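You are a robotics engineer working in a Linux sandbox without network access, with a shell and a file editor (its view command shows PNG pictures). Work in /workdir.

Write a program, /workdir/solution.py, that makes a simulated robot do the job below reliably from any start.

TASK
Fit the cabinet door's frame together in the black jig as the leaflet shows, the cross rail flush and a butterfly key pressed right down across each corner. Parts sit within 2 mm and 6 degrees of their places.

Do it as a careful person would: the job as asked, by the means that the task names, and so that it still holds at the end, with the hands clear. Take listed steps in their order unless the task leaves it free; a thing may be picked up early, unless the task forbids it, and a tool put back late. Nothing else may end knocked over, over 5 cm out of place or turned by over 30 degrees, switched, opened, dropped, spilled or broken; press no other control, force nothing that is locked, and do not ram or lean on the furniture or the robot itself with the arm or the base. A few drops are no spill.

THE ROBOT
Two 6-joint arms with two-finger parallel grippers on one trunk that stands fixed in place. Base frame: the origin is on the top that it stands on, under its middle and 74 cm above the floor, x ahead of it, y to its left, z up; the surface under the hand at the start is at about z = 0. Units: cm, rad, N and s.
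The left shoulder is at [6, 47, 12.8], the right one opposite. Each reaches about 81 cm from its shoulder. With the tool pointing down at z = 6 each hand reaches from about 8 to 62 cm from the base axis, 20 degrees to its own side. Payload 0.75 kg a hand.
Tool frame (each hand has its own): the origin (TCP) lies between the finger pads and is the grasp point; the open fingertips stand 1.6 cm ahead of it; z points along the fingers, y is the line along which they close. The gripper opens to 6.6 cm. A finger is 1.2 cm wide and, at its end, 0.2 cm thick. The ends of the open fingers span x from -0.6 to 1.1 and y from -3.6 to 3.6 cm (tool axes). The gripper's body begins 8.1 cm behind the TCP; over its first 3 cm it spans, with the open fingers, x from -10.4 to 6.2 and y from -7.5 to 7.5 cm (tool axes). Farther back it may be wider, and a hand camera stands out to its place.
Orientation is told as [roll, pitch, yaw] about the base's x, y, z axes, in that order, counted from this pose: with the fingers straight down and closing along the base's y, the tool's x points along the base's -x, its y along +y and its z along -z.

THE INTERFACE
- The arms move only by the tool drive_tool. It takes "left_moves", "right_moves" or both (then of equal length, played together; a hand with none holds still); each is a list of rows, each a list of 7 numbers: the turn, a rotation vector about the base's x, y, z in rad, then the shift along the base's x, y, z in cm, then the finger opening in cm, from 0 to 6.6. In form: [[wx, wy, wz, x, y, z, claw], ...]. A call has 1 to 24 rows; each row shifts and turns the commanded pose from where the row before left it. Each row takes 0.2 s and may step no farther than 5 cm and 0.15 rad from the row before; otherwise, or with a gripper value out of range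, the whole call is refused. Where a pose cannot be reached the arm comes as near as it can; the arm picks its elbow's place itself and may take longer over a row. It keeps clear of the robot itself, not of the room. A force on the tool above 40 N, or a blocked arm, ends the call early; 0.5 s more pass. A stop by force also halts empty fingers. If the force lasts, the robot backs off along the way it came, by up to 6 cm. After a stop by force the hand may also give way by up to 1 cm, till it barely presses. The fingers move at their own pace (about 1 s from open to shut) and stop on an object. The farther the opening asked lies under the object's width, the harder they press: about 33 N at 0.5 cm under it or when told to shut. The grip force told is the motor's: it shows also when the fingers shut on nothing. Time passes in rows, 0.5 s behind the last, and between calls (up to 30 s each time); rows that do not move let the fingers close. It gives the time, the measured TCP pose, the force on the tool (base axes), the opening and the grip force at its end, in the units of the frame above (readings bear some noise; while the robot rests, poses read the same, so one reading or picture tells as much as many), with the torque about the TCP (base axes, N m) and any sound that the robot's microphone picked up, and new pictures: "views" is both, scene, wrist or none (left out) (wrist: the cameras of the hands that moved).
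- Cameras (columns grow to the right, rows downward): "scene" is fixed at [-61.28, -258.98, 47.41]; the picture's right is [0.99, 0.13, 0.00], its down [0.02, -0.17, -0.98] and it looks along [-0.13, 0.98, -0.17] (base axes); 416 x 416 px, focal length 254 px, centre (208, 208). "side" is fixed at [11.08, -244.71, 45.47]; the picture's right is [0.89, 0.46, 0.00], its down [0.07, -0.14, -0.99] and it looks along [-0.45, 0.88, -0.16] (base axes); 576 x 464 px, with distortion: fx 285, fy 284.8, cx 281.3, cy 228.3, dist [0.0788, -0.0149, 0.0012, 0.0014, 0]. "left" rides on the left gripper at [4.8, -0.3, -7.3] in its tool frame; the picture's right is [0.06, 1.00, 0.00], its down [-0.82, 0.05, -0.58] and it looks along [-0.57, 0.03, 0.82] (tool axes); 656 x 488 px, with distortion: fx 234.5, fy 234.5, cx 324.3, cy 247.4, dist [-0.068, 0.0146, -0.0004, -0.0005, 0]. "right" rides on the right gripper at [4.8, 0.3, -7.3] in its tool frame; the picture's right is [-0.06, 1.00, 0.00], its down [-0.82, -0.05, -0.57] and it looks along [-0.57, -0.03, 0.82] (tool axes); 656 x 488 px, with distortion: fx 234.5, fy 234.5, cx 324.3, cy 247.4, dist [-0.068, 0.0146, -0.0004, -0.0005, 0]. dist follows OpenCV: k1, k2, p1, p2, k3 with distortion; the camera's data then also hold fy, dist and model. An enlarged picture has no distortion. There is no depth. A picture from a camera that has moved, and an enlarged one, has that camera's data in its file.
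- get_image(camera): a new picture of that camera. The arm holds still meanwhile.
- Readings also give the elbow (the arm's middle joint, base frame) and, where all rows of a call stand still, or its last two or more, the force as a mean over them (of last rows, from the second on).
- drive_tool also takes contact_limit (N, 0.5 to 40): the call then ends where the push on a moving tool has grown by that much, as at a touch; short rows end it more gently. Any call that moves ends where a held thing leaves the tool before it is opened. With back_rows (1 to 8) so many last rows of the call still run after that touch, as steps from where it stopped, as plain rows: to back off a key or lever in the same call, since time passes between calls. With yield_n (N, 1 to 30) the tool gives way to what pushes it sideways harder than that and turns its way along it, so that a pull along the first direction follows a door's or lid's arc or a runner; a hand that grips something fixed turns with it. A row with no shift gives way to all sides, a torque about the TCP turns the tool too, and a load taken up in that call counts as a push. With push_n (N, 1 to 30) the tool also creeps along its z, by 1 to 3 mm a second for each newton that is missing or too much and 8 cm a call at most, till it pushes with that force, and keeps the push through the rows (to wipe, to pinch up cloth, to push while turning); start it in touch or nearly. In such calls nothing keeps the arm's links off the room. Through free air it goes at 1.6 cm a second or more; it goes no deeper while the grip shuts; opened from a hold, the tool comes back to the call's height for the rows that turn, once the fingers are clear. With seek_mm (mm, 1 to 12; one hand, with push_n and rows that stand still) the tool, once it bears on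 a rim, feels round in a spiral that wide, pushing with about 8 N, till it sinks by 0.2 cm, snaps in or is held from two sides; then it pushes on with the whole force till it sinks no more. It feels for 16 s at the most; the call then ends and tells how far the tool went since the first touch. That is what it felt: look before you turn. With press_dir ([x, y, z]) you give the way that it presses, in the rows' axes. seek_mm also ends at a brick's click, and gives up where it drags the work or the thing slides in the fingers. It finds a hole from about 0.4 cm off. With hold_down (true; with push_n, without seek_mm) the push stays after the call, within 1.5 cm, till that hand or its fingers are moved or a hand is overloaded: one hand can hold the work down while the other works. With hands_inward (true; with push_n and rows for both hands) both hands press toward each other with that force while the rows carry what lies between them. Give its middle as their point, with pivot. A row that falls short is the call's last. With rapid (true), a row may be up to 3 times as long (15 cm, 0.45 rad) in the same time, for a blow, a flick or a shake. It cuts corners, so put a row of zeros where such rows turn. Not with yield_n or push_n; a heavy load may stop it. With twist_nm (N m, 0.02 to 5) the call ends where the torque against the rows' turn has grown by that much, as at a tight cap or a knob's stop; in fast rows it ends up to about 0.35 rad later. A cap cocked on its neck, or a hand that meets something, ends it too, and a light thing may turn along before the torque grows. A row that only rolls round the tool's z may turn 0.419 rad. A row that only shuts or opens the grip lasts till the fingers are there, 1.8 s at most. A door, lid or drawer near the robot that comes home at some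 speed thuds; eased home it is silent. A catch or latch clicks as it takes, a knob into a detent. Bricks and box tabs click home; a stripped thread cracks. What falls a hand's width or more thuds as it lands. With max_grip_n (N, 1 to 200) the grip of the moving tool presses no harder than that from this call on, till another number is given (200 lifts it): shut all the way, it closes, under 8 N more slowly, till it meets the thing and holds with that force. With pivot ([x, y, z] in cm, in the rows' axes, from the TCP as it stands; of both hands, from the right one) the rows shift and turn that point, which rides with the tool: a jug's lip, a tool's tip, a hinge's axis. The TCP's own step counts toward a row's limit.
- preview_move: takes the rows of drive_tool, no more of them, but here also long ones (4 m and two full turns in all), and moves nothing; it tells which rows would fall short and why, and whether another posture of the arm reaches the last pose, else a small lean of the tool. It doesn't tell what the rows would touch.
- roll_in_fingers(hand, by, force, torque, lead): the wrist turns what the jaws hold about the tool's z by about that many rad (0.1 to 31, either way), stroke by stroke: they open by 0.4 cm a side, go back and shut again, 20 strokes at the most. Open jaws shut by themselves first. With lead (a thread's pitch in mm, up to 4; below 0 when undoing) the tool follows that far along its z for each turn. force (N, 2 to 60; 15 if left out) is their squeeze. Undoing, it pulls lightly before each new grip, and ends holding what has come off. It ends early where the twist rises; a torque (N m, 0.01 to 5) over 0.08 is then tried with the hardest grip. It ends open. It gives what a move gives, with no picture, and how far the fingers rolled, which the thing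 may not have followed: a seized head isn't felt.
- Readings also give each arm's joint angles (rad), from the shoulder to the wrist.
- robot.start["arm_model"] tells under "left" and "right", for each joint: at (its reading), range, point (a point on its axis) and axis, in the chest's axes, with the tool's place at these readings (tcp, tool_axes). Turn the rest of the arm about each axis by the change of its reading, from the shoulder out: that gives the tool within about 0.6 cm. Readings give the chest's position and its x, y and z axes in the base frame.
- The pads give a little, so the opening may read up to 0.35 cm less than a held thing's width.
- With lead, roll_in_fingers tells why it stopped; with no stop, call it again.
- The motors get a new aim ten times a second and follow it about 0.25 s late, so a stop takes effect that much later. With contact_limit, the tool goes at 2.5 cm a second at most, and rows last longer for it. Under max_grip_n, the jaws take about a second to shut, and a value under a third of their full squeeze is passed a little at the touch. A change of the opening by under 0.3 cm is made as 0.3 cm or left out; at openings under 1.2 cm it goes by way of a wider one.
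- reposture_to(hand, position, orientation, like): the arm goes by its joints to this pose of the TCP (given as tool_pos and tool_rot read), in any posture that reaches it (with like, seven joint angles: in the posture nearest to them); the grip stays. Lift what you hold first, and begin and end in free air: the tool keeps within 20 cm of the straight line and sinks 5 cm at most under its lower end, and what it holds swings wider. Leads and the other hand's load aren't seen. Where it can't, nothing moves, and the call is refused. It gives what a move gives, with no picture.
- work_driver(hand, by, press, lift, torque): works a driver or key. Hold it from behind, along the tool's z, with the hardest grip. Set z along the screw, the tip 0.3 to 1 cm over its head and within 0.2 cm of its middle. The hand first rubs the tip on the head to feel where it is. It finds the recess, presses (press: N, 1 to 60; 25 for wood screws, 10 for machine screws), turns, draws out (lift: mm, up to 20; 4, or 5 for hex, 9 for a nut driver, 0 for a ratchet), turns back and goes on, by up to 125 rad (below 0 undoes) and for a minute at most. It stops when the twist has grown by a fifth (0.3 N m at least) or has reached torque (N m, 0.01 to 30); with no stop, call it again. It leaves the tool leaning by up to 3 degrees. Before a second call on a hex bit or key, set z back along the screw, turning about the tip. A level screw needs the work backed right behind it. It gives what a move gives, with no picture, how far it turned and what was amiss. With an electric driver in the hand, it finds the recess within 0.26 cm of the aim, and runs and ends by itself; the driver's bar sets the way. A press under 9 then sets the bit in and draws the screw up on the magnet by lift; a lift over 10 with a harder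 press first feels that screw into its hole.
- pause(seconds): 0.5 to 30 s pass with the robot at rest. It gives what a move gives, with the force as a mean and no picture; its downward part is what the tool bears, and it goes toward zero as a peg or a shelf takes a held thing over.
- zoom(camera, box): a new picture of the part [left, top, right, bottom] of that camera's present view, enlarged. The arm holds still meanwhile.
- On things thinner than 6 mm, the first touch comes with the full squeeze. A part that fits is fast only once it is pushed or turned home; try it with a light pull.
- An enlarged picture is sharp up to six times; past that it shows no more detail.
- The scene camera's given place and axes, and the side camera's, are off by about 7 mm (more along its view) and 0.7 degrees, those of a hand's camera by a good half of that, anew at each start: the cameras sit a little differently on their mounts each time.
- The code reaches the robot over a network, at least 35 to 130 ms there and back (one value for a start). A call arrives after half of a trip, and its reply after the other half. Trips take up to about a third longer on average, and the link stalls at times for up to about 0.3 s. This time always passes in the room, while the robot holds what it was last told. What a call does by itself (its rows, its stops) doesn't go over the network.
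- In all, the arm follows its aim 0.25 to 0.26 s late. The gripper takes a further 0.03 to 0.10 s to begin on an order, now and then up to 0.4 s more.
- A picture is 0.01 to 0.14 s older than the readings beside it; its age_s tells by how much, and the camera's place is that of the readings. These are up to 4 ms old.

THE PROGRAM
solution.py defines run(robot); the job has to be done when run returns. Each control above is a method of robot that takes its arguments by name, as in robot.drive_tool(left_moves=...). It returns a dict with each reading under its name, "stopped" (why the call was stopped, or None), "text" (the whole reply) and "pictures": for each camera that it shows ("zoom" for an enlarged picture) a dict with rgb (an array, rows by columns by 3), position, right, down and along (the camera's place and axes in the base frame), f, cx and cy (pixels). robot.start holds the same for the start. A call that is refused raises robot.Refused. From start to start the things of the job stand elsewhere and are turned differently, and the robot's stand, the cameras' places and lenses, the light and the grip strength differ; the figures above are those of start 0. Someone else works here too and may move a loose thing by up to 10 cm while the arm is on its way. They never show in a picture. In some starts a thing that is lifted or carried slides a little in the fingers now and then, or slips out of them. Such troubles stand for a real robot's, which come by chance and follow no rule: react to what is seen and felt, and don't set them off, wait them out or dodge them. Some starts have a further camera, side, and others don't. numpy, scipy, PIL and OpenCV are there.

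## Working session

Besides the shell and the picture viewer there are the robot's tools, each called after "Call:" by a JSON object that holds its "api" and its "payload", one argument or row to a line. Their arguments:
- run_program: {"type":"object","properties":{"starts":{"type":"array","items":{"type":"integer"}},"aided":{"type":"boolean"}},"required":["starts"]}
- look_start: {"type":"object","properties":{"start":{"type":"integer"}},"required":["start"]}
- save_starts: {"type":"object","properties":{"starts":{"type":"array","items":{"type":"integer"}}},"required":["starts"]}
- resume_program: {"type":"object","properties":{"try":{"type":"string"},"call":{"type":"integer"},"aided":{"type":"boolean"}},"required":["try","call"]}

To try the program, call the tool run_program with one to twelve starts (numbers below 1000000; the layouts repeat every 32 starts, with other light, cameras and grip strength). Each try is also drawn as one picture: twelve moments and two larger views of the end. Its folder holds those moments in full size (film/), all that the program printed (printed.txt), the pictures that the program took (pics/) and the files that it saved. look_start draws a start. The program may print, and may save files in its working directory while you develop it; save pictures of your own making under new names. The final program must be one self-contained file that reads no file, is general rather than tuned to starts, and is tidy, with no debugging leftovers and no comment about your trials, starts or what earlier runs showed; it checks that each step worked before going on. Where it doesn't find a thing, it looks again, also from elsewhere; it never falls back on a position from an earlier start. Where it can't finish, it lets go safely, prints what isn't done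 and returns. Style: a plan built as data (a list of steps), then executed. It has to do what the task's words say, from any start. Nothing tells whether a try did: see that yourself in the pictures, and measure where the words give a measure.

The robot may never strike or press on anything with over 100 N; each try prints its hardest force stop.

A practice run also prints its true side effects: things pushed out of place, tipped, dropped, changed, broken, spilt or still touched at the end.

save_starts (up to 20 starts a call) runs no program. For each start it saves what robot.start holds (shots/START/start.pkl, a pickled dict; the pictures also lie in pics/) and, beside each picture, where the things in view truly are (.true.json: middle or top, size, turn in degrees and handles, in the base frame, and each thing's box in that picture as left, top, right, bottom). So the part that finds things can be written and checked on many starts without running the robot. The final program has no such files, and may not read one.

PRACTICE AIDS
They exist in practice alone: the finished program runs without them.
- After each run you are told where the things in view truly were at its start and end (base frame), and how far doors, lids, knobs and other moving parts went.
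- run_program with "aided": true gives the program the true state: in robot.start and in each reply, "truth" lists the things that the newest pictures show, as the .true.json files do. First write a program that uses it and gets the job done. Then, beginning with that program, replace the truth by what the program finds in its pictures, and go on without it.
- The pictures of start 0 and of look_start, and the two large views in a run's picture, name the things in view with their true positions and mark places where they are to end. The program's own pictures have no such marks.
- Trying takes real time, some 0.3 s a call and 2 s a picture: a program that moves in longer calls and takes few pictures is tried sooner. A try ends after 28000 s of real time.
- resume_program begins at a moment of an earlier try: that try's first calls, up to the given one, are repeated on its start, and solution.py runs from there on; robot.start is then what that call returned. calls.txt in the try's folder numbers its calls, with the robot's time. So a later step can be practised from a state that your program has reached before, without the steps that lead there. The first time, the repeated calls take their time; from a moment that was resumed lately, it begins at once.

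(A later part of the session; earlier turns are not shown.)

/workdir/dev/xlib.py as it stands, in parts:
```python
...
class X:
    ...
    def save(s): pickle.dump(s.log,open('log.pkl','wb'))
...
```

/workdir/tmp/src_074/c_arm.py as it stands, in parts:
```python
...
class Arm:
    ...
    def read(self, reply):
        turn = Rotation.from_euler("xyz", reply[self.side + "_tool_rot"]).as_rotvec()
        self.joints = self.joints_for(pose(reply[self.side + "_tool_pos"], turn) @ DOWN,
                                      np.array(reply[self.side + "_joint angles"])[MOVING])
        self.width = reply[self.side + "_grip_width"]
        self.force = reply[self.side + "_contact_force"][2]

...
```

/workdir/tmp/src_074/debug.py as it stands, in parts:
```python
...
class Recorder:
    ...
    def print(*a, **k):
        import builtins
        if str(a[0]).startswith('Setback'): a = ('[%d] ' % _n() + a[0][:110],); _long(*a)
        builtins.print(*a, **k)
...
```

Call:
{"api": "run_program", "payload": {
  "starts": [1022,1023,1024,1025,1026,1027,1028,1029,1030,1031,1032,1033]
}}

```text
start 1022: the program ran to its end; ended at 1335 s after 855 calls; force stops 0; side effects: none; picture: runs/074_start1022/film.png
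truly, at the start (base frame, cm): long maple rail middle [31.2, 14.3, 0.9], turned 4.0 degrees; long maple rail middle [32.8, 23.0, 0.9], turned -179.0 degrees; short maple side middle [10.8, -14.3, 0.9], turned 11.0 degrees; short maple side middle [38.2, -37.0, 0.9], turned -173.0 degrees; walnut cross rail middle [44.8, 30.6, 0.9], turned -165.0 degrees; walnut butterfly key middle [38.8, -50.8, 1.0], turned 75.0 degrees; walnut butterfly key middle [56.8, -45.1, 1.0], turned 143.0 degrees; cabinet door leaflet middle [61.8, -2.2, 13.3], turned -93.0 degrees; new sanding sleeve middle [31.0, 43.5, 3.8], turned -90.0 degrees
truly, at the end (base frame, cm): long maple rail middle [43.5, -5.0, 2.4], turned 90.0 degrees; long maple rail middle [28.5, -5.1, 2.4], turned -90.0 degrees; short maple side middle [35.9, 6.0, 2.4], turned -180.0 degrees; short maple side middle [36.0, -16.0, 2.4], turned 0.0 degrees; walnut cross rail middle [36.0, -5.0, 2.4], turned 1.0 degrees; walnut butterfly key middle [28.7, -15.9, 3.1], turned -45.0 degrees; walnut butterfly key middle [43.2, 5.9, 3.1], turned 136.0 degrees; walnut butterfly key middle [28.7, 5.8, 3.1], turned 46.0 degrees; walnut butterfly key middle [43.3, -15.8, 3.1], turned -134.0 degrees; worn sanding sleeve middle [38.0, 61.0, 12.4], turned -90.0 degrees; cabinet door leaflet middle [61.8, -2.2, 13.3], turned -93.0 degrees; new sanding sleeve middle [31.0, 43.5, 3.8], turned -90.0 degrees
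Setback in 'fit the far left key': the butterfly key is no longer where it was
Setback in 'fit the far left key': the butterfly key is no longer where it was
The frame is fitted together.

start 1023: the program ran to its end; ended at 988 s after 668 calls; force stops 0; side effects: none; picture: runs/074_start1023/film.png
truly, at the start (base frame, cm): long maple rail middle [36.8, 20.7, 0.9], turned 1.0 degrees; long maple rail middle [32.3, 27.7, 0.9], turned 1.0 degrees; short maple side middle [16.9, -20.6, 0.9], turned 0.0 degrees; short maple side middle [30.5, -27.4, 0.9], turned -177.0 degrees; walnut cross rail middle [35.3, 36.8, 0.9], turned 172.0 degrees; walnut butterfly key middle [17.4, -27.7, 1.0], turned 7.0 degrees; walnut butterfly key middle [14.9, -35.2, 1.0], turned 136.0 degrees; walnut butterfly key middle [29.5, -34.5, 1.0], turned -108.0 degrees; walnut butterfly key middle [41.0, -35.9, 1.0], turned 139.0 degrees; cabinet door leaflet middle [55.2, -6.7, 13.3], turned -96.0 degrees
truly, at the end (base frame, cm): long maple rail middle [23.5, 0.0, 2.4], turned -90.0 degrees; long maple rail middle [38.5, 0.0, 2.4], turned 90.0 degrees; short maple side middle [30.9, 11.0, 2.4], turned -180.0 degrees; short maple side middle [31.0, -11.0, 2.4], turned 0.0 degrees; walnut cross rail middle [31.0, 0.0, 2.4], turned 0.0 degrees; walnut butterfly key middle [23.7, 10.8, 3.1], turned -134.0 degrees; walnut butterfly key middle [23.7, -10.8, 3.1], turned 135.0 degrees; walnut butterfly key middle [38.2, 10.8, 3.1], turned 137.0 degrees; walnut butterfly key middle [38.2, -10.8, 3.1], turned 45.0 degrees; spindle knob middle [33.0, 66.0, 18.7], turned -90.0 degrees; worn sanding sleeve middle [33.0, 66.0, 12.4], turned -90.0 degrees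; new sanding sleeve middle [26.0, 48.5, 3.8], turned -90.0 degrees; cabinet door leaflet middle [55.2, -6.7, 13.3], turned -96.0 degrees; blue scrap tray middle [29.0, 88.5, 1.8], turned -90.0 degrees
The frame is fitted together.

start 1024: the program ran to its end; ended at 1172 s after 766 calls; force stops 0; side effects: none; picture: runs/074_start1024/film.png
truly, at the start (base frame, cm): long maple rail middle [34.6, 17.5, 0.9], turned 175.0 degrees; long maple rail middle [37.6, 25.2, 0.9], turned 1.0 degrees; short maple side middle [28.0, -26.0, 0.9], turned -5.0 degrees; short maple side middle [39.4, -33.7, 0.9], turned 172.0 degrees; walnut cross rail middle [28.7, 37.5, 0.9], turned 178.0 degrees; walnut butterfly key middle [25.3, -38.2, 1.0], turned 110.0 degrees; walnut butterfly key middle [22.2, -44.6, 1.0], turned 51.0 degrees; walnut butterfly key middle [35.6, -47.4, 1.0], turned 120.0 degrees; walnut butterfly key middle [43.2, -39.6, 1.0], turned 5.0 degrees; cabinet door leaflet middle [62.0, -3.3, 13.3], turned -89.0 degrees; new sanding sleeve middle [31.0, 43.5, 3.8], turned -90.0 degrees
truly, at the end (base frame, cm): long maple rail middle [28.5, -5.0, 2.4], turned -90.0 degrees; long maple rail middle [43.5, -5.1, 2.4], turned 90.0 degrees; short maple side middle [36.0, 6.0, 2.4], turned 180.0 degrees; short maple side middle [35.9, -16.0, 2.4], turned 0.0 degrees; walnut cross rail middle [36.0, -5.0, 2.4], turned 180.0 degrees; walnut butterfly key middle [43.2, -15.8, 3.1], turned -136.0 degrees; walnut butterfly key middle [28.6, -15.8, 3.1], turned 134.0 degrees; walnut butterfly key middle [43.4, 5.8, 3.1], turned 134.0 degrees; walnut butterfly key middle [28.7, 5.8, 3.1], turned -137.0 degrees; worn sanding sleeve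 middle [38.0, 61.0, 12.4], turned -90.0 degrees; new sanding sleeve middle [31.0, 43.5, 3.8], turned -90.0 degrees; cabinet door leaflet middle [62.0, -3.3, 13.3], turned -89.0 degrees; blue scrap tray middle [34.0, 83.5, 1.8], turned -90.0 degrees
Setback in 'fit the left side': something is under the right hand
The frame is fitted together.

start 1025: the program ran to its end; ended at 985 s after 678 calls; force stops 0; side effects: none; picture: runs/074_start1025/film.png
truly, at the start (base frame, cm): long maple rail middle [39.8, 20.1, 0.9], turned -1.0 degrees; long maple rail middle [34.0, 27.9, 0.9], turned -6.0 degrees; short maple side middle [24.5, -20.0, 0.9], turned 0.0 degrees; short maple side middle [28.2, -29.2, 0.9], turned -171.0 degrees; walnut cross rail middle [39.7, 37.7, 0.9], turned -26.0 degrees; walnut butterfly key middle [32.2, -37.0, 1.0], turned -12.0 degrees; walnut butterfly key middle [43.3, -36.5, 1.0], turned 79.0 degrees; walnut butterfly key middle [49.8, -34.0, 1.0], turned -1.0 degrees; cabinet door leaflet middle [56.5, -5.5, 13.3], turned -91.0 degrees
truly, at the end (base frame, cm): long maple rail middle [38.5, 0.0, 2.4], turned 90.0 degrees; long maple rail middle [23.5, 0.0, 2.4], turned -90.0 degrees; short maple side middle [30.9, 11.0, 2.4], turned -180.0 degrees; short maple side middle [31.1, -11.0, 2.4], turned 0.0 degrees; walnut cross rail middle [31.0, 0.0, 2.4], turned -180.0 degrees; walnut butterfly key middle [38.4, -10.8, 3.1], turned 46.0 degrees; walnut butterfly key middle [38.3, 10.8, 3.1], turned 137.0 degrees; walnut butterfly key middle [23.6, 10.8, 3.1], turned 46.0 degrees; walnut butterfly key middle [23.7, -10.8, 3.1], turned 136.0 degrees; spindle knob middle [33.0, 66.0, 18.7],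 turned -90.0 degrees; clamping washer middle [33.0, 66.0, 17.0], turned -90.0 degrees; worn sanding sleeve middle [33.0, 66.0, 12.4], turned -90.0 degrees; new sanding sleeve middle [26.0, 48.5, 3.8], turned -90.0 degrees; cabinet door leaflet middle [56.5, -5.5, 13.3], turned -91.0 degrees; blue scrap tray middle [29.0, 88.5, 1.8], turned -90.0 degrees; sanding machine leaflet middle [57.4, 87.5, 13.3], turned -90.0 degrees
Setback in 'fit the near left key': the butterfly key is no longer where it was
The frame is fitted together.

start 1026: the program ran to its end; ended at 869 s after 589 calls; force stops 0; side effects: none; picture: runs/074_start1026/film.png
truly, at the start (base frame, cm): long maple rail middle [27.1, -5.9, 0.9], turned 0.0 degrees; long maple rail middle [21.4, 5.0, 0.9], turned -162.0 degrees; short maple side middle [15.5, -28.2, 0.9], turned -121.0 degrees; short maple side middle [13.0, -66.7, 0.9], turned 167.0 degrees; walnut cross rail middle [45.0, 12.9, 0.9], turned 149.0 degrees; walnut butterfly key middle [33.4, -54.3, 1.0], turned 80.0 degrees; walnut butterfly key middle [45.1, -46.2, 1.0], turned -95.0 degrees; spindle knob middle [38.0, 41.0, 18.7], turned -90.0 degrees; clamping washer middle [38.0, 41.0, 17.0], turned -90.0 degrees; worn sanding sleeve middle [38.0, 41.0, 12.4], turned -90.0 degrees; blue scrap tray middle [34.0, 63.5, 1.8], turned -90.0 degrees; sanding machine leaflet middle [62.4, 62.5, 13.3], turned -90.0 degrees; new sanding sleeve middle [31.0, 23.5, 3.8], turned -90.0 degrees; cabinet door leaflet middle [61.7, -27.1, 13.3], turned -87.0 degrees
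truly, at the end (base frame, cm): long maple rail middle [28.5, -25.0, 2.4], turned -90.0 degrees; long maple rail middle [43.5, -25.0, 2.4], turned 90.0 degrees; short maple side middle [36.0, -36.0, 2.4], turned 0.0 degrees; short maple side middle [36.0, -14.0, 2.4], turned -180.0 degrees; walnut cross rail middle [36.0, -25.0, 2.4], turned 0.0 degrees; walnut butterfly key middle [43.4, -14.2, 3.1], turned 135.0 degrees; walnut butterfly key middle [28.7, -35.8, 3.1], turned -45.0 degrees; walnut butterfly key middle [28.7, -14.2, 3.1], turned -134.0 degrees; walnut butterfly key middle [43.3, -35.8, 3.1], turned 45.0 degrees; blue scrap tray middle [34.0, 63.5, 1.8], turned -90.0 degrees; cabinet door leaflet middle [61.7, -27.1, 13.3], turned -87.0 degrees; worn sanding sleeve middle [38.0, 41.0, 12.4], turned -90.0 degrees; sanding machine leaflet middle [62.4, 62.5, 13.3], turned -90.0 degrees
The frame is fitted together.

start 1027: the program ran to its end; ended at 927 s after 639 calls; force stops 0; side effects: none; picture: runs/074_start1027/film.png
truly, at the start (base frame, cm): long maple rail middle [31.5, 21.5, 0.9], turned 0.0 degrees; long maple rail middle [38.6, 28.5, 0.9], turned 1.0 degrees; short maple side middle [31.4, -23.0, 0.9], turned -1.0 degrees; short maple side middle [19.3, -29.5, 0.9], turned 179.0 degrees; walnut cross rail middle [32.7, 43.0, 0.9], turned 77.0 degrees; walnut butterfly key middle [28.7, -37.3, 1.0], turned -18.0 degrees; walnut butterfly key middle [33.1, -30.7, 1.0], turned 115.0 degrees; walnut butterfly key middle [47.4, -29.9, 1.0], turned -129.0 degrees; cabinet door leaflet middle [57.1, -1.7, 13.3], turned -92.0 degrees; new sanding sleeve middle [26.0, 48.5, 3.8], turned -90.0 degrees
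truly, at the end (base frame, cm): long maple rail middle [23.5, 0.1, 2.4], turned -90.0 degrees; long maple rail middle [38.5, 0.0, 2.4], turned 90.0 degrees; short maple side middle [31.0, -11.0, 2.4], turned 0.0 degrees; short maple side middle [31.0, 11.0, 2.4], turned -180.0 degrees; walnut cross rail middle [31.0, 0.0, 2.4], turned 0.0 degrees; walnut butterfly key middle [38.3, 10.9, 3.1], turned 135.0 degrees; walnut butterfly key middle [23.7, 10.9, 3.1], turned 45.0 degrees; walnut butterfly key middle [38.3, -10.8, 3.1], turned -135.0 degrees; walnut butterfly key middle [23.7, -10.7, 3.1], turned 134.0 degrees; worn sanding sleeve middle [33.0, 66.0, 12.4], turned -90.0 degrees; new sanding sleeve middle [26.0, 48.5, 3.8], turned -90.0 degrees; cabinet door leaflet middle [57.1, -1.7, 13.3], turned -92.0 degrees; blue scrap tray middle [29.0, 88.5, 1.8], turned -90.0 degrees; sanding machine leaflet middle [57.3, 87.5, 13.3], turned -90.0 degrees
The frame is fitted together.

start 1028: the program ran to its end; ended at 1175 s after 766 calls; force stops 0; side effects: none; picture: runs/074_start1028/film.png
truly, at the start (base frame, cm): long maple rail middle [34.1, 16.1, 0.9], turned 4.0 degrees; long maple rail middle [28.0, 27.5, 0.9], turned 0.0 degrees; short maple side middle [16.9, -19.5, 0.9], turned -94.0 degrees; short maple side middle [33.4, -28.2, 0.9], turned -17.0 degrees; walnut cross rail middle [48.3, 38.0, 0.9], turned 158.0 degrees; walnut butterfly key middle [21.2, -34.9, 1.0], turned -101.0 degrees; walnut butterfly key middle [25.0, -42.7, 1.0], turned -107.0 degrees; walnut butterfly key middle [46.5, -34.8, 1.0], turned -7.0 degrees; walnut butterfly key middle [45.1, -41.9, 1.0], turned 140.0 degrees; cabinet door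 leaflet middle [60.8, -12.9, 13.3], turned -87.0 degrees; new sanding sleeve middle [31.0, 43.5, 3.8], turned -90.0 degrees
truly, at the end (base frame, cm): long maple rail middle [43.5, -4.9, 2.4], turned 90.0 degrees; long maple rail middle [28.5, -5.0, 2.4], turned -90.0 degrees; short maple side middle [36.0, 6.0, 2.4], turned -180.0 degrees; short maple side middle [36.0, -16.0, 2.4], turned 0.0 degrees; walnut cross rail middle [36.0, -5.0, 2.4], turned 0.0 degrees; walnut butterfly key middle [43.3, -15.8, 3.1], turned -135.0 degrees; walnut butterfly key middle [28.6, 5.8, 3.1], turned -134.0 degrees; walnut butterfly key middle [28.7, -15.8, 3.1], turned 134.0 degrees; walnut butterfly key middle [43.3, 5.9, 3.1], turned -45.0 degrees; spindle knob middle [38.0, 61.0, 18.7], turned -90.0 degrees; clamping washer middle [38.0, 61.0, 17.0], turned -90.0 degrees; worn sanding sleeve middle [38.0, 61.0, 12.4], turned -90.0 degrees; cabinet door leaflet middle [60.8, -12.9, 13.3], turned -87.0 degrees; blue scrap tray middle [34.0, 83.5, 1.8], turned -90.0 degrees; new sanding sleeve middle [31.0, 43.5, 3.8], turned -90.0 degrees
Setback in 'fit the cross rail': the left arm was stopped (stopped in row 5 (left hand): the held thing left the tool; the commanded pose is now the measured one)
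Setback in 'fit the cross rail': the right arm was stopped (stopped in row 6 (right hand): the held thing left the tool; the commanded pose is now the measured one)
The frame is fitted together.

start 1029: the program ran to its end; ended at 1120 s after 752 calls; force stops 0; side effects: none; picture: runs/074_start1029/film.png
truly, at the start (base frame, cm): long maple rail middle [35.5, 17.0, 0.9], turned 0.0 degrees; long maple rail middle [21.1, 25.4, 0.9], turned 179.0 degrees; short maple side middle [26.3, -26.3, 0.9], turned 14.0 degrees; short maple side middle [44.1, -45.2, 0.9], turned -177.0 degrees; walnut cross rail middle [31.9, 33.3, 0.9], turned 159.0 degrees; walnut butterfly key middle [19.5, -52.2, 1.0], turned 92.0 degrees; walnut butterfly key middle [31.2, -44.1, 1.0], turned 27.0 degrees; walnut butterfly key middle [42.1, -25.6, 1.0], turned 105.0 degrees; walnut butterfly key middle [53.7, -35.6, 1.0], turned -143.0 degrees; cabinet door leaflet middle [61.8, -4.9, 13.3], turned -90.0 degrees; new sanding sleeve middle [31.0, 43.5, 3.8], turned -90.0 degrees
truly, at the end (base frame, cm): long maple rail middle [28.5, -5.0, 2.4], turned -90.0 degrees; long maple rail middle [43.5, -5.0, 2.4], turned 90.0 degrees; short maple side middle [35.9, 6.0, 2.4], turned -180.0 degrees; short maple side middle [36.0, -16.0, 2.4], turned 0.0 degrees; walnut cross rail middle [36.0, -5.0, 2.4], turned -180.0 degrees; walnut butterfly key middle [28.7, -15.8, 3.1], turned -45.0 degrees; walnut butterfly key middle [43.3, 5.8, 3.1], turned 136.0 degrees; walnut butterfly key middle [43.3, -15.8, 3.1], turned -135.0 degrees; walnut butterfly key middle [28.7, 5.8, 3.1], turned -135.0 degrees; worn sanding sleeve middle [38.0, 61.0, 12.4],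 turned -90.0 degrees; cabinet door leaflet middle [61.8, -4.9, 13.3], turned -90.0 degrees; blue scrap tray middle [34.0, 83.5, 1.8], turned -90.0 degrees; new sanding sleeve middle [31.0, 43.5, 3.8], turned -90.0 degrees
Setback in 'fit the near rail': the long rail is no longer where it was
The frame is fitted together.

start 1030: the program ran to its end; ended at 1028 s after 693 calls; force stops 0; side effects: none; picture: runs/074_start1030/film.png
truly, at the start (base frame, cm): long maple rail middle [36.2, 6.1, 0.9], turned -6.0 degrees; long maple rail middle [35.7, 13.3, 0.9], turned 0.0 degrees; short maple side middle [12.7, -17.7, 0.9], turned 55.0 degrees; short maple side middle [40.6, -53.6, 0.9], turned 75.0 degrees; walnut cross rail middle [46.6, 20.8, 0.9], turned -2.0 degrees; walnut butterfly key middle [31.6, -48.6, 1.0], turned -171.0 degrees; walnut butterfly key middle [27.1, -41.3, 1.0], turned 9.0 degrees; walnut butterfly key middle [43.8, -36.0, 1.0], turned 108.0 degrees; walnut butterfly key middle [50.4, -39.5, 1.0], turned -163.0 degrees; spindle knob middle [38.0, 51.0, 18.7], turned -90.0 degrees; clamping washer middle [38.0, 51.0, 17.0], turned -90.0 degrees; worn sanding sleeve middle [38.0, 51.0, 12.4], turned -90.0 degrees; new sanding sleeve middle [31.0, 33.5, 3.8], turned -90.0 degrees; blue scrap tray middle [34.0, 73.5, 1.8], turned -90.0 degrees; sanding machine leaflet middle [62.4, 72.5, 13.3], turned -90.0 degrees; cabinet door leaflet middle [62.4, -15.0, 13.3], turned -90.0 degrees
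truly, at the end (base frame, cm): long maple rail middle [28.5, -15.0, 2.4], turned -90.0 degrees; long maple rail middle [43.5, -15.0, 2.4], turned 90.0 degrees; short maple side middle [36.0, -4.0, 2.4], turned -180.0 degrees; short maple side middle [36.1, -26.0, 2.4], turned 0.0 degrees; walnut cross rail middle [36.0, -15.0, 2.4], turned 0.0 degrees; walnut butterfly key middle [28.7, -4.2, 3.1], turned -134.0 degrees; walnut butterfly key middle [43.3, -4.2, 3.1], turned 135.0 degrees; walnut butterfly key middle [43.3, -25.8, 3.1], turned -135.0 degrees; walnut butterfly key middle [28.8, -25.8, 3.1], turned 136.0 degrees; spindle knob middle [38.0, 51.0, 18.7], turned -90.0 degrees; worn sanding sleeve middle [38.0, 51.0, 12.4], turned -90.0 degrees; blue scrap tray middle [34.0, 73.5, 1.8], turned -90.0 degrees; cabinet door leaflet middle [62.4, -15.0, 13.3], turned -90.0 degrees; new sanding sleeve middle [31.0, 33.5, 3.8], turned -90.0 degrees; sanding machine leaflet middle [62.4, 72.5, 13.3], turned -90.0 degrees
Setback in 'fit the cross rail': the cross rail is no longer where it was
The frame is fitted together.

start 1031: the program ran to its end; ended at 1115 s after 756 calls; force stops 0; side effects: none; picture: runs/074_start1031/film.png
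truly, at the start (base frame, cm): long maple rail middle [29.2, 19.5, 0.9], turned -1.0 degrees; long maple rail middle [25.2, 28.2, 0.9], turned 170.0 degrees; short maple side middle [18.5, -22.6, 0.9], turned 87.0 degrees; short maple side middle [58.7, -40.2, 0.9], turned -95.0 degrees; walnut cross rail middle [49.9, 34.9, 0.9], turned -171.0 degrees; walnut butterfly key middle [19.3, -46.2, 1.0], turned 51.0 degrees; walnut butterfly key middle [24.4, -38.5, 1.0], turned 96.0 degrees; walnut butterfly key middle [36.2, -35.8, 1.0], turned 139.0 degrees; walnut butterfly key middle [35.9, -30.2, 1.0], turned 161.0 degrees; cabinet door leaflet middle [60.7, -4.8, 13.3], turned -90.0 degrees; new sanding sleeve middle [31.0, 43.5, 3.8], turned -90.0 degrees
truly, at the end (base frame, cm): long maple rail middle [28.5, -5.0, 2.4], turned -90.0 degrees; long maple rail middle [43.5, -4.9, 2.4], turned 90.0 degrees; short maple side middle [36.0, 6.0, 2.4], turned -180.0 degrees; short maple side middle [36.0, -16.0, 2.4], turned 0.0 degrees; walnut cross rail middle [36.0, -4.9, 2.4], turned -180.0 degrees; walnut butterfly key middle [28.7, -15.8, 3.1], turned -45.0 degrees; walnut butterfly key middle [43.3, -15.8, 3.1], turned -133.0 degrees; walnut butterfly key middle [43.3, 5.9, 3.1], turned 136.0 degrees; walnut butterfly key middle [28.7, 5.8, 3.1], turned -136.0 degrees; spindle knob middle [38.0, 61.0, 18.7], turned -90.0 degrees; clamping washer middle [38.0, 61.0, 17.0], turned -90.0 degrees; worn sanding sleeve middle [38.0, 61.0, 12.4], turned -90.0 degrees; cabinet door leaflet middle [60.7, -4.8, 13.3], turned -90.0 degrees; blue scrap tray middle [34.0, 83.5, 1.8], turned -90.0 degrees; new sanding sleeve middle [31.0, 43.5, 3.8], turned -90.0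 degrees
Setback in 'fit the near right key': the butterfly key has shifted in the fingers
The frame is fitted together.

start 1032: the program ran to its end; ended at 1270 s after 823 calls; force stops 0; side effects: none; picture: runs/074_start1032/film.png
truly, at the start (base frame, cm): long maple rail middle [27.5, 21.4, 0.9], turned 3.0 degrees; long maple rail middle [38.3, 29.9, 0.9], turned 4.0 degrees; short maple side middle [26.1, -19.6, 0.9], turned 176.0 degrees; short maple side middle [32.7, -31.1, 0.9], turned 155.0 degrees; walnut cross rail middle [27.0, 43.1, 0.9], turned 179.0 degrees; walnut butterfly key middle [18.0, -33.2, 1.0], turned 142.0 degrees; walnut butterfly key middle [19.8, -45.1, 1.0], turned -156.0 degrees; walnut butterfly key middle [51.2, -29.5, 1.0], turned -96.0 degrees; walnut butterfly key middle [48.2, -34.2, 1.0], turned 151.0 degrees; cabinet door leaflet middle [56.9, -1.8, 13.3], turned -92.0 degrees; new sanding sleeve middle [26.0, 48.5, 3.8], turned -90.0 degrees
truly, at the end (base frame, cm): long maple rail middle [38.5, 0.0, 2.4], turned 90.0 degrees; long maple rail middle [23.5, 0.0, 2.4], turned -90.0 degrees; short maple side middle [31.0, 11.0, 2.4], turned -180.0 degrees; short maple side middle [31.0, -11.0, 2.4], turned 0.0 degrees; walnut cross rail middle [31.0, 0.0, 2.4], turned 0.0 degrees; walnut butterfly key middle [23.7, 10.9, 3.1], turned 46.0 degrees; walnut butterfly key middle [23.7, -10.8, 3.1], turned 135.0 degrees; walnut butterfly key middle [38.3, -10.8, 3.1], turned -134.0 degrees; walnut butterfly key middle [38.3, 10.8, 3.1], turned -44.0 degrees; maple guide bar middle [24.5, -82.0, 0.9], turned 0.0 degrees; cabinet door leaflet middle [56.9, -1.8, 13.3], turned -92.0 degrees
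Setback in 'fit the far rail': the long rail is no longer where it was
Setback in 'check the whole frame': the near rail is not in its place
The frame is fitted together.

start 1033: the program ran to its end; ended at 1093 s after 737 calls; force stops 0; side effects: none; picture: runs/074_start1033/film.png
truly, at the start (base frame, cm): long maple rail middle [23.8, 21.7, 0.9], turned -3.0 degrees; long maple rail middle [31.5, 29.5, 0.9], turned 0.0 degrees; short maple side middle [33.9, -43.1, 0.9], turned -16.0 degrees; short maple side middle [8.1, -18.1, 0.9], turned 24.0 degrees; walnut cross rail middle [7.7, 29.7, 0.9], turned 12.0 degrees; walnut butterfly key middle [30.9, -21.4, 1.0], turned -119.0 degrees; walnut butterfly key middle [42.8, -31.2, 1.0], turned -7.0 degrees; walnut butterfly key middle [41.6, -23.7, 1.0], turned 163.0 degrees; cabinet door leaflet middle [56.7, -3.7, 13.3], turned -89.0 degrees
truly, at the end (base frame, cm): long maple rail middle [23.5, 0.1, 2.4], turned -90.0 degrees; long maple rail middle [38.5, 0.0, 2.4], turned 90.0 degrees; short maple side middle [31.1, -11.0, 2.4], turned 0.0 degrees; short maple side middle [31.0, 11.0, 2.4], turned 180.0 degrees; walnut cross rail middle [31.0, 0.0, 2.4], turned 0.0 degrees; walnut butterfly key middle [23.7, -10.7, 3.1], turned 135.0 degrees; walnut butterfly key middle [38.3, 10.9, 3.1], turned 135.0 degrees; walnut butterfly key middle [38.3, -10.8, 3.1], turned -134.0 degrees; walnut butterfly key middle [23.7, 10.9, 3.1], turned 46.0 degrees; spindle knob middle [33.0, 66.0, 18.7], turned -90.0 degrees; clamping washer middle [33.0, 66.0, 17.0], turned -90.0 degrees; worn sanding sleeve middle [33.0, 66.0, 12.4], turned -90.0 degrees; new sanding sleeve middle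 [26.0, 48.5, 3.8], turned -90.0 degrees; cabinet door leaflet middle [56.7, -3.7, 13.3], turned -89.0 degrees; blue scrap tray middle [29.0, 88.5, 1.8], turned -90.0 degrees; sanding machine leaflet middle [57.4, 87.5, 13.3], turned -90.0 degrees
Setback in 'fit the far rail': the long rail is no longer where it was
Setback in 'fit the near right key': the butterfly key is no longer where it was
The frame is fitted together.
```

```bash
cd /workdir && ls runs/074_start1024 runs/074_start1024/film; grep -h -i "hardest\|force" runs/074_start10*/printed.txt | head; head -c 600 runs/074_start1024/calls.txt
```

```text
runs/074_start1024:
calls.txt
film
film.png
pics
printed.txt
solution.py

runs/074_start1024/film:
00_0s.png
01_41s.png
02_82s.png
03_143s.png
04_199s.png
05_281s.png
06_348s.png
07_500s.png
08_697s.png
09_867s.png
10_1014s.png
11_1172s.png
1 0.9 s reposture_to
2 1.9 s drive_tool
3 3.0 s drive_tool
4 3.9 s reposture_to
5 4.9 s drive_tool
6 5.9 s drive_tool
7 10.5 s drive_tool
8 12.7 s drive_tool
9 12.8 s get_image
10 14.9 s drive_tool
11 15.0 s get_image
12 18.4 s drive_tool
13 18.6 s get_image
14 21.7 s drive_tool
15 21.8 s get_image
16 26.6 s drive_tool
17 26.8 s get_image
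18 30.1 s drive_tool
19 30.3 s get_image
20 33.4 s drive_tool
21 33.5 s get_image
22 38.2 s drive_tool
23 38.4 s get_image
24 40.6 s drive_tool
25 40.7 s get_image
26 42.6 s drive_tool
27 42.7 s get_image
28 45.2 s drive_tool
29 45.3 s get_image
30 47.1 s dri
```

View /workdir/runs/074_start1032/film.png

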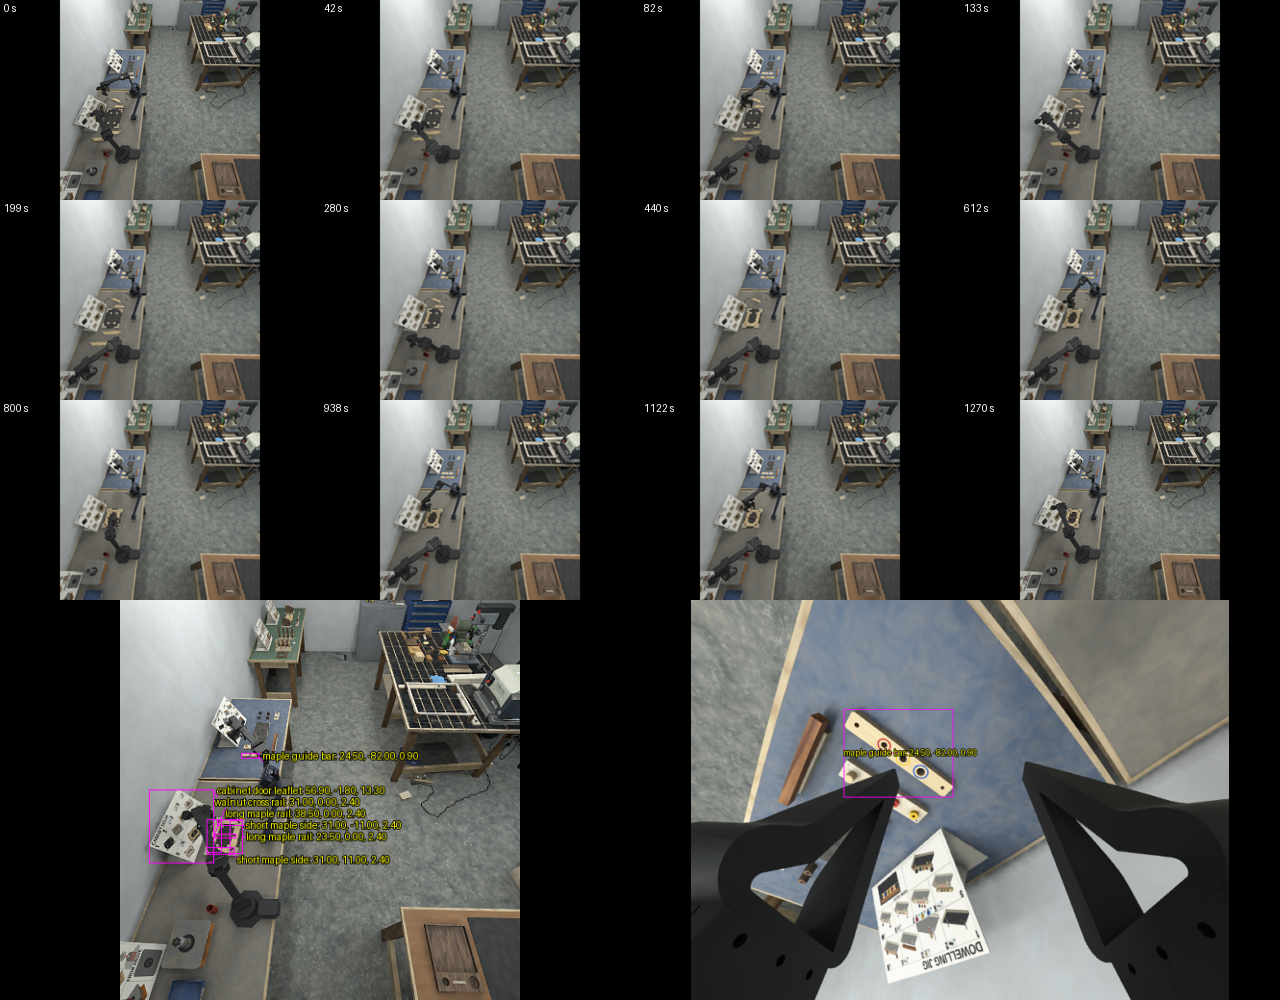

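View /workdir/runs/074_start1024/film.png

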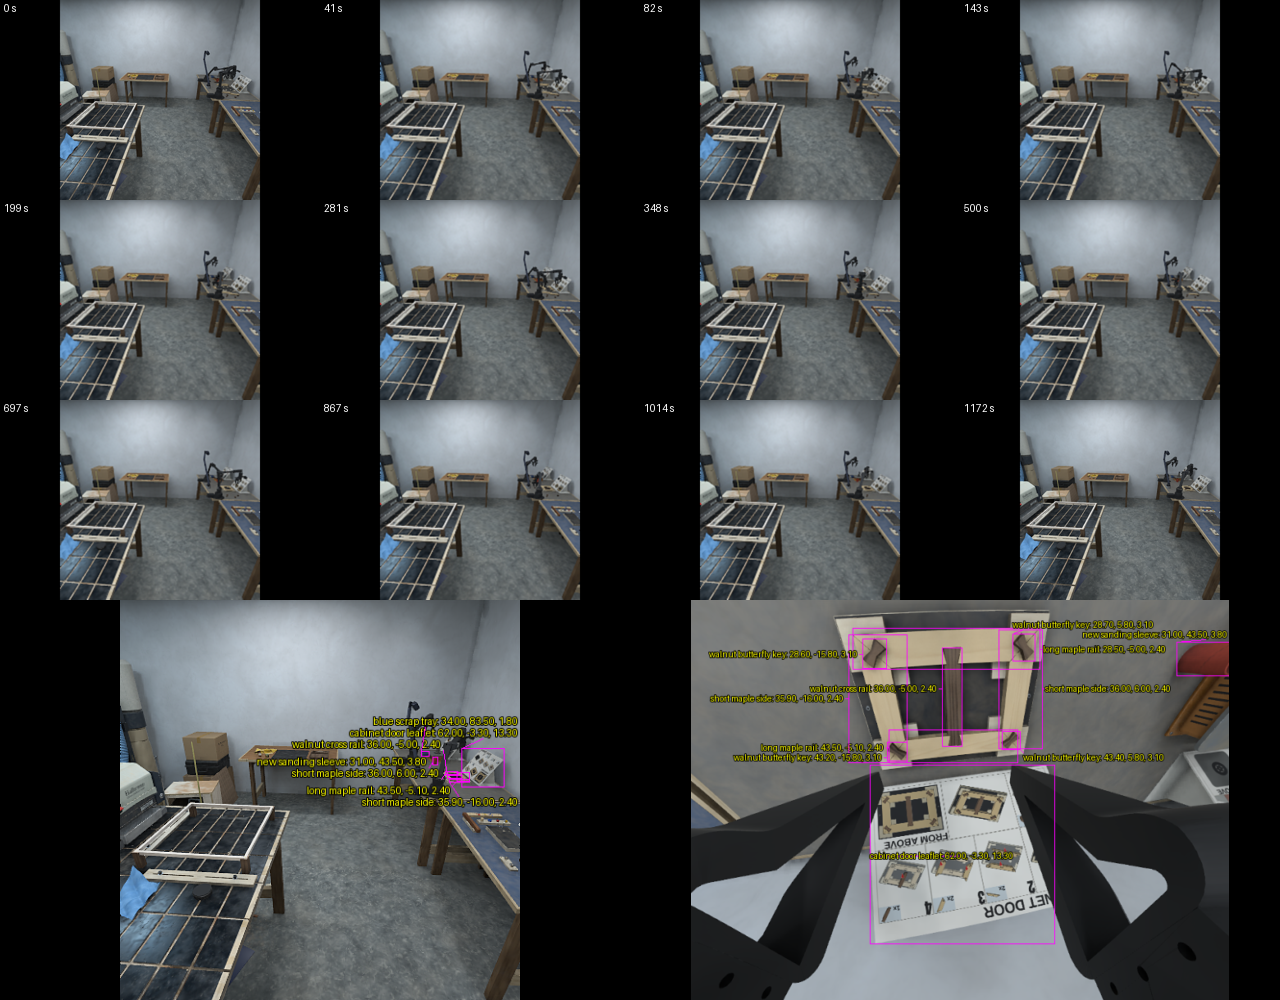

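```bash
cd /workdir && for s in 1022 1024 1028 1031 1032; do echo $s $(grep reposture runs/074_start$s/calls.txt | awk '{print $1}'); done; cat tmp/ov.py | head -30; ls runs/074_start1024/pics | grep png | tr '\n' ' ' | cut -c1-1800
```

```text
1022 1 4 385 471
1024 1 4 215
1028 1 4 350 448
1031 1 4 624
1032 1 4 76 760
"""ov.py RUN first_call last_call [scale] [cols]: pictures with fits drawn"""
import sys; sys.path[:0]=['tmp']
from lg import *; import solution as S, cv2
L=load(sys.argv[1]); a,b=int(sys.argv[2]),int(sys.argv[3]); sc=float(sys.argv[4]) if len(sys.argv)>4 else 1; cols=int(sys.argv[5]) if len(sys.argv)>5 else 3
F={}
for n in L['notes']:
    if n[0]=='fit':
        for d in n[3]:
            if a<=d['n']<=b: F.setdefault(d['n'],[d,{}])[1][n[1],tuple((n[7][:2,3]/4).round())]=n
ims=[]
for k in sorted(L['file']):
    if not a<=k<=b: continue
    if k not in F: im=np.array(Image.open(L['file'][k]).convert('RGB')); txt=''
    else:
        d,fs=F[k]; v=thaw(S,L,d); im=v.rgb.copy(); txt=''
        for (name,_),n in fs.items():
            sh=getattr(S,name); sh=getattr(sh,'shape',sh)
            im=draw(S,v,sh,n[7],n[6],im,(0,255,0) if n[8]>.65 else (255,0,0)); txt+=' %s%.2f'%(name[0],n[8])
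        for sd in (1,-1):
            for u in v.project(S.apply(v.tool,S.finger_corners(v.width,sd)[:4])): cv2.circle(im,tuple(u.round().astype(int)),1,(255,0,255),-1)
    im=cv2.resize(im,None,fx=656/max(im.shape[1],im.shape[0]*656/488),fy=656/max(im.shape[1],im.shape[0]*656/488),interpolation=cv2.INTER_AREA)
    cv2.putText(im,str(k)+txt,(5,22),0,.7,(255,255,0),2); ims.append(im)
mont(ims,min(cols,len(ims)),'tmp/a.png',sc)
000_left.png 000_right.png 000_scene.png 000_side.png 011_left.png 013_left.png 016_left.png 018_left.png 021_left.png 023_left.png 026_left.png 028_left.png 031_left.png 033_left.png 035_left.png 038_left.png 040_left.png 043_left.png 045_left.png 047_left.png 053_right.png 055_right.png 058_right.png 060_right.png 063_right.png 065_right.png 068_right.png 070_right.png 072_right.png 075_right.png 077_right.png 079_right.png 082_right.png 084_right.png 086_right.png 093_left.png 099_left.png 110_left.png 112_left.png 136_right.png 142_right.png 151_right.png 154_right.png 170_right.png 173_right.png 178_left.png 183_left.png 193_left.png 195_left.png 214_left.png 217_left.png 221_right.png 228_right.png 236_right.png 238_right.png 278_left.png 280_left.png 282_left.png 285_left.png 287_left.png 289_left.png 291_left.png 293_left.png 295_left.png 300_right.png 302_right.png 304_right.png 306_right.png 308_right.png 310_right.png 312_right.png 314_right.png 317_right.png 319_right.png 321_right.png 325_right.png 331_right.png 339_right.png 341_right.png 366_left.png 372_left.png 381_left.png 385_left.png 407_left.png 409_left.png 412_right.png 419_right.png 427_right.png 431_right.png 455_right.png 457_right.png 460_left.png 465_left.png 474_left.png 478_left.png 500_right.png 506_right.png 513_right.png 516_right.png 539_right.png 553_right.png 555_right.png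 557_right.png 559_right.png 564_right.png 570_right.png 577_right.png 578_zoom.png 582_right.png 583_zoom.png 603_left.png 608_left.png 616_left.png 617_zoom.png 620_left.png 621_zoom.png 636_left.png 650_left.png 652_left.png 657_right.png 663_right.png 670_right.png 671_zoom.png 674_right.png 675_zoom.png 691_right.png 704_right.png 706_right.png 708_right.png 714_right.png 722_right.png 723_zoom.png 725_right.png
```

```bash
cd /workdir && python - <<'E'
from PIL import Image, ImageDraw
import glob,os
def sheet(items,out):
    ims=[]
    for s,n,k in items:
        fs=sorted(glob.glob(f'runs/074_start{s}/pics/*.png'))
        num=lambda f:int(os.path.basename(f).split('_')[0])
        for f in [f for f in fs if num(f)<=n+k[1] and num(f)>=n+k[0]][-k[2]:]:
            im=Image.open(f).convert('RGB'); im.thumbnail((437,325)); ImageDraw.Draw(im).text((4,4),f'{s} {os.path.basename(f)}',fill=(255,255,0)); ims.append(im)
    W=Image.new('RGB',(437*4,325*((len(ims)+3)//4)))
    for i,im in enumerate(ims): W.paste(im,(437*(i%4),325*(i//4)))
    W.save(out)
for s,n in ((1024,215),(1022,385),(1022,471),(1031,624),(1028,350),(1028,448),(1032,760)):
    L=open(f'runs/074_start{s}/calls.txt').read().split('\n')
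    print(s,n,[l for l in L if 'reposture' in l])
E
sed -n 205,262p runs/074_start1024/calls.txt | awk '{printf "%s:%s:%s ",$1,$2,substr($4,1,5)}'
```

```text
1024 215 ['1 0.9 s reposture_to', '4 3.9 s reposture_to', '215 338.1 s reposture_to']
1022 385 ['1 0.9 s reposture_to', '4 3.7 s reposture_to', '385 624.4 s reposture_to', '471 776.3 s reposture_to']
1022 471 ['1 0.9 s reposture_to', '4 3.7 s reposture_to', '385 624.4 s reposture_to', '471 776.3 s reposture_to']
1031 624 ['1 0.8 s reposture_to', '4 3.5 s reposture_to', '624 897.3 s reposture_to']
1028 350 ['1 0.8 s reposture_to', '4 3.6 s reposture_to', '350 542.3 s reposture_to', '448 714.9 s reposture_to']
1028 448 ['1 0.8 s reposture_to', '4 3.6 s reposture_to', '350 542.3 s reposture_to', '448 714.9 s reposture_to']
1032 760 ['1 0.8 s reposture_to', '4 3.5 s reposture_to', '76 126.7 s reposture_to', '760 1128.8 s reposture_to']
205:328.8:drive 206:328.9:get_i 207:330.2:drive 208:331.2:drive 209:332.2:drive 210:333.2:drive 211:334.2:drive 212:335.2:drive 213:336.2:drive 214:337.3:drive 215:338.1:repos 216:339.3:drive 217:343.7:drive 218:344.7:drive 219:345.7:drive 220:346.7:drive 221:347.7:drive 222:348.8:drive 223:349.8:drive 224:350.8:drive 225:351.8:drive 226:352.8:drive 227:353.8:drive 228:354.9:drive 229:355.9:drive 230:356.9:drive 231:358.1:drive 232:359.1:drive 233:360.1:drive 234:361.1:drive 235:362.4:drive 236:363.8:drive 237:365.4:drive 238:367.2:drive 239:372.7:drive 240:373.7:drive 241:379.2:drive 242:380.0:drive 243:380.1:get_i 244:382.4:drive 245:382.5:get_i 246:385.4:drive 247:385.5:get_i 248:388.0:drive 249:388.1:get_i 250:391.1:drive 251:391.3:get_i 252:393.8:drive 253:393.9:get_i 254:396.9:drive 255:397.0:get_i 256:399.5:drive 257:399.6:get_i 258:402.5:drive 259:402.6:get_i 260:405.8:drive 261:411.3:drive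 262:412.3:drive 
```

```bash
cd /workdir && cat > tmp/sheet.py <<'E'
from PIL import Image, ImageDraw
import glob,os,sys
def pics(run):
    fs=[f for f in sorted(glob.glob(f'runs/{run}/pics/*.png'),key=lambda f:int(os.path.basename(f).split('_')[0])) if not os.path.basename(f).startswith('000')]
    cs=[int(l.split()[0]) for l in open(f'runs/{run}/calls.txt') if 'get_image' in l or 'zoom' in l]
    assert len(fs)==len(cs),(len(fs),len(cs))
    return list(zip(cs,fs))
ims=[]
for a in sys.argv[1:]:
    run,n,k=a.split(':'); n,k=int(n),int(k)
    P=pics(run); P=[p for p in P if p[0]<=n][k:] if k<0 else [p for p in P if p[0]>=n][:k]
    for c,f in P:
        im=Image.open(f).convert('RGB'); im.thumbnail((492,366)); ImageDraw.Draw(im).text((4,4),f'{run} call {c} {os.path.basename(f)}',fill=(255,255,0)); ims.append(im)
W=Image.new('RGB',(492*3,366*((len(ims)+2)//3)))
for i,im in enumerate(ims): W.paste(im,(492*(i%3),366*(i//3)))
W.save('tmp/a.png')
E
python tmp/sheet.py 074_start1024:215:-3 074_start1031:624:-3 074_start1022:385:-2 074_start1022:471:-1
```

```text
(no output)
```

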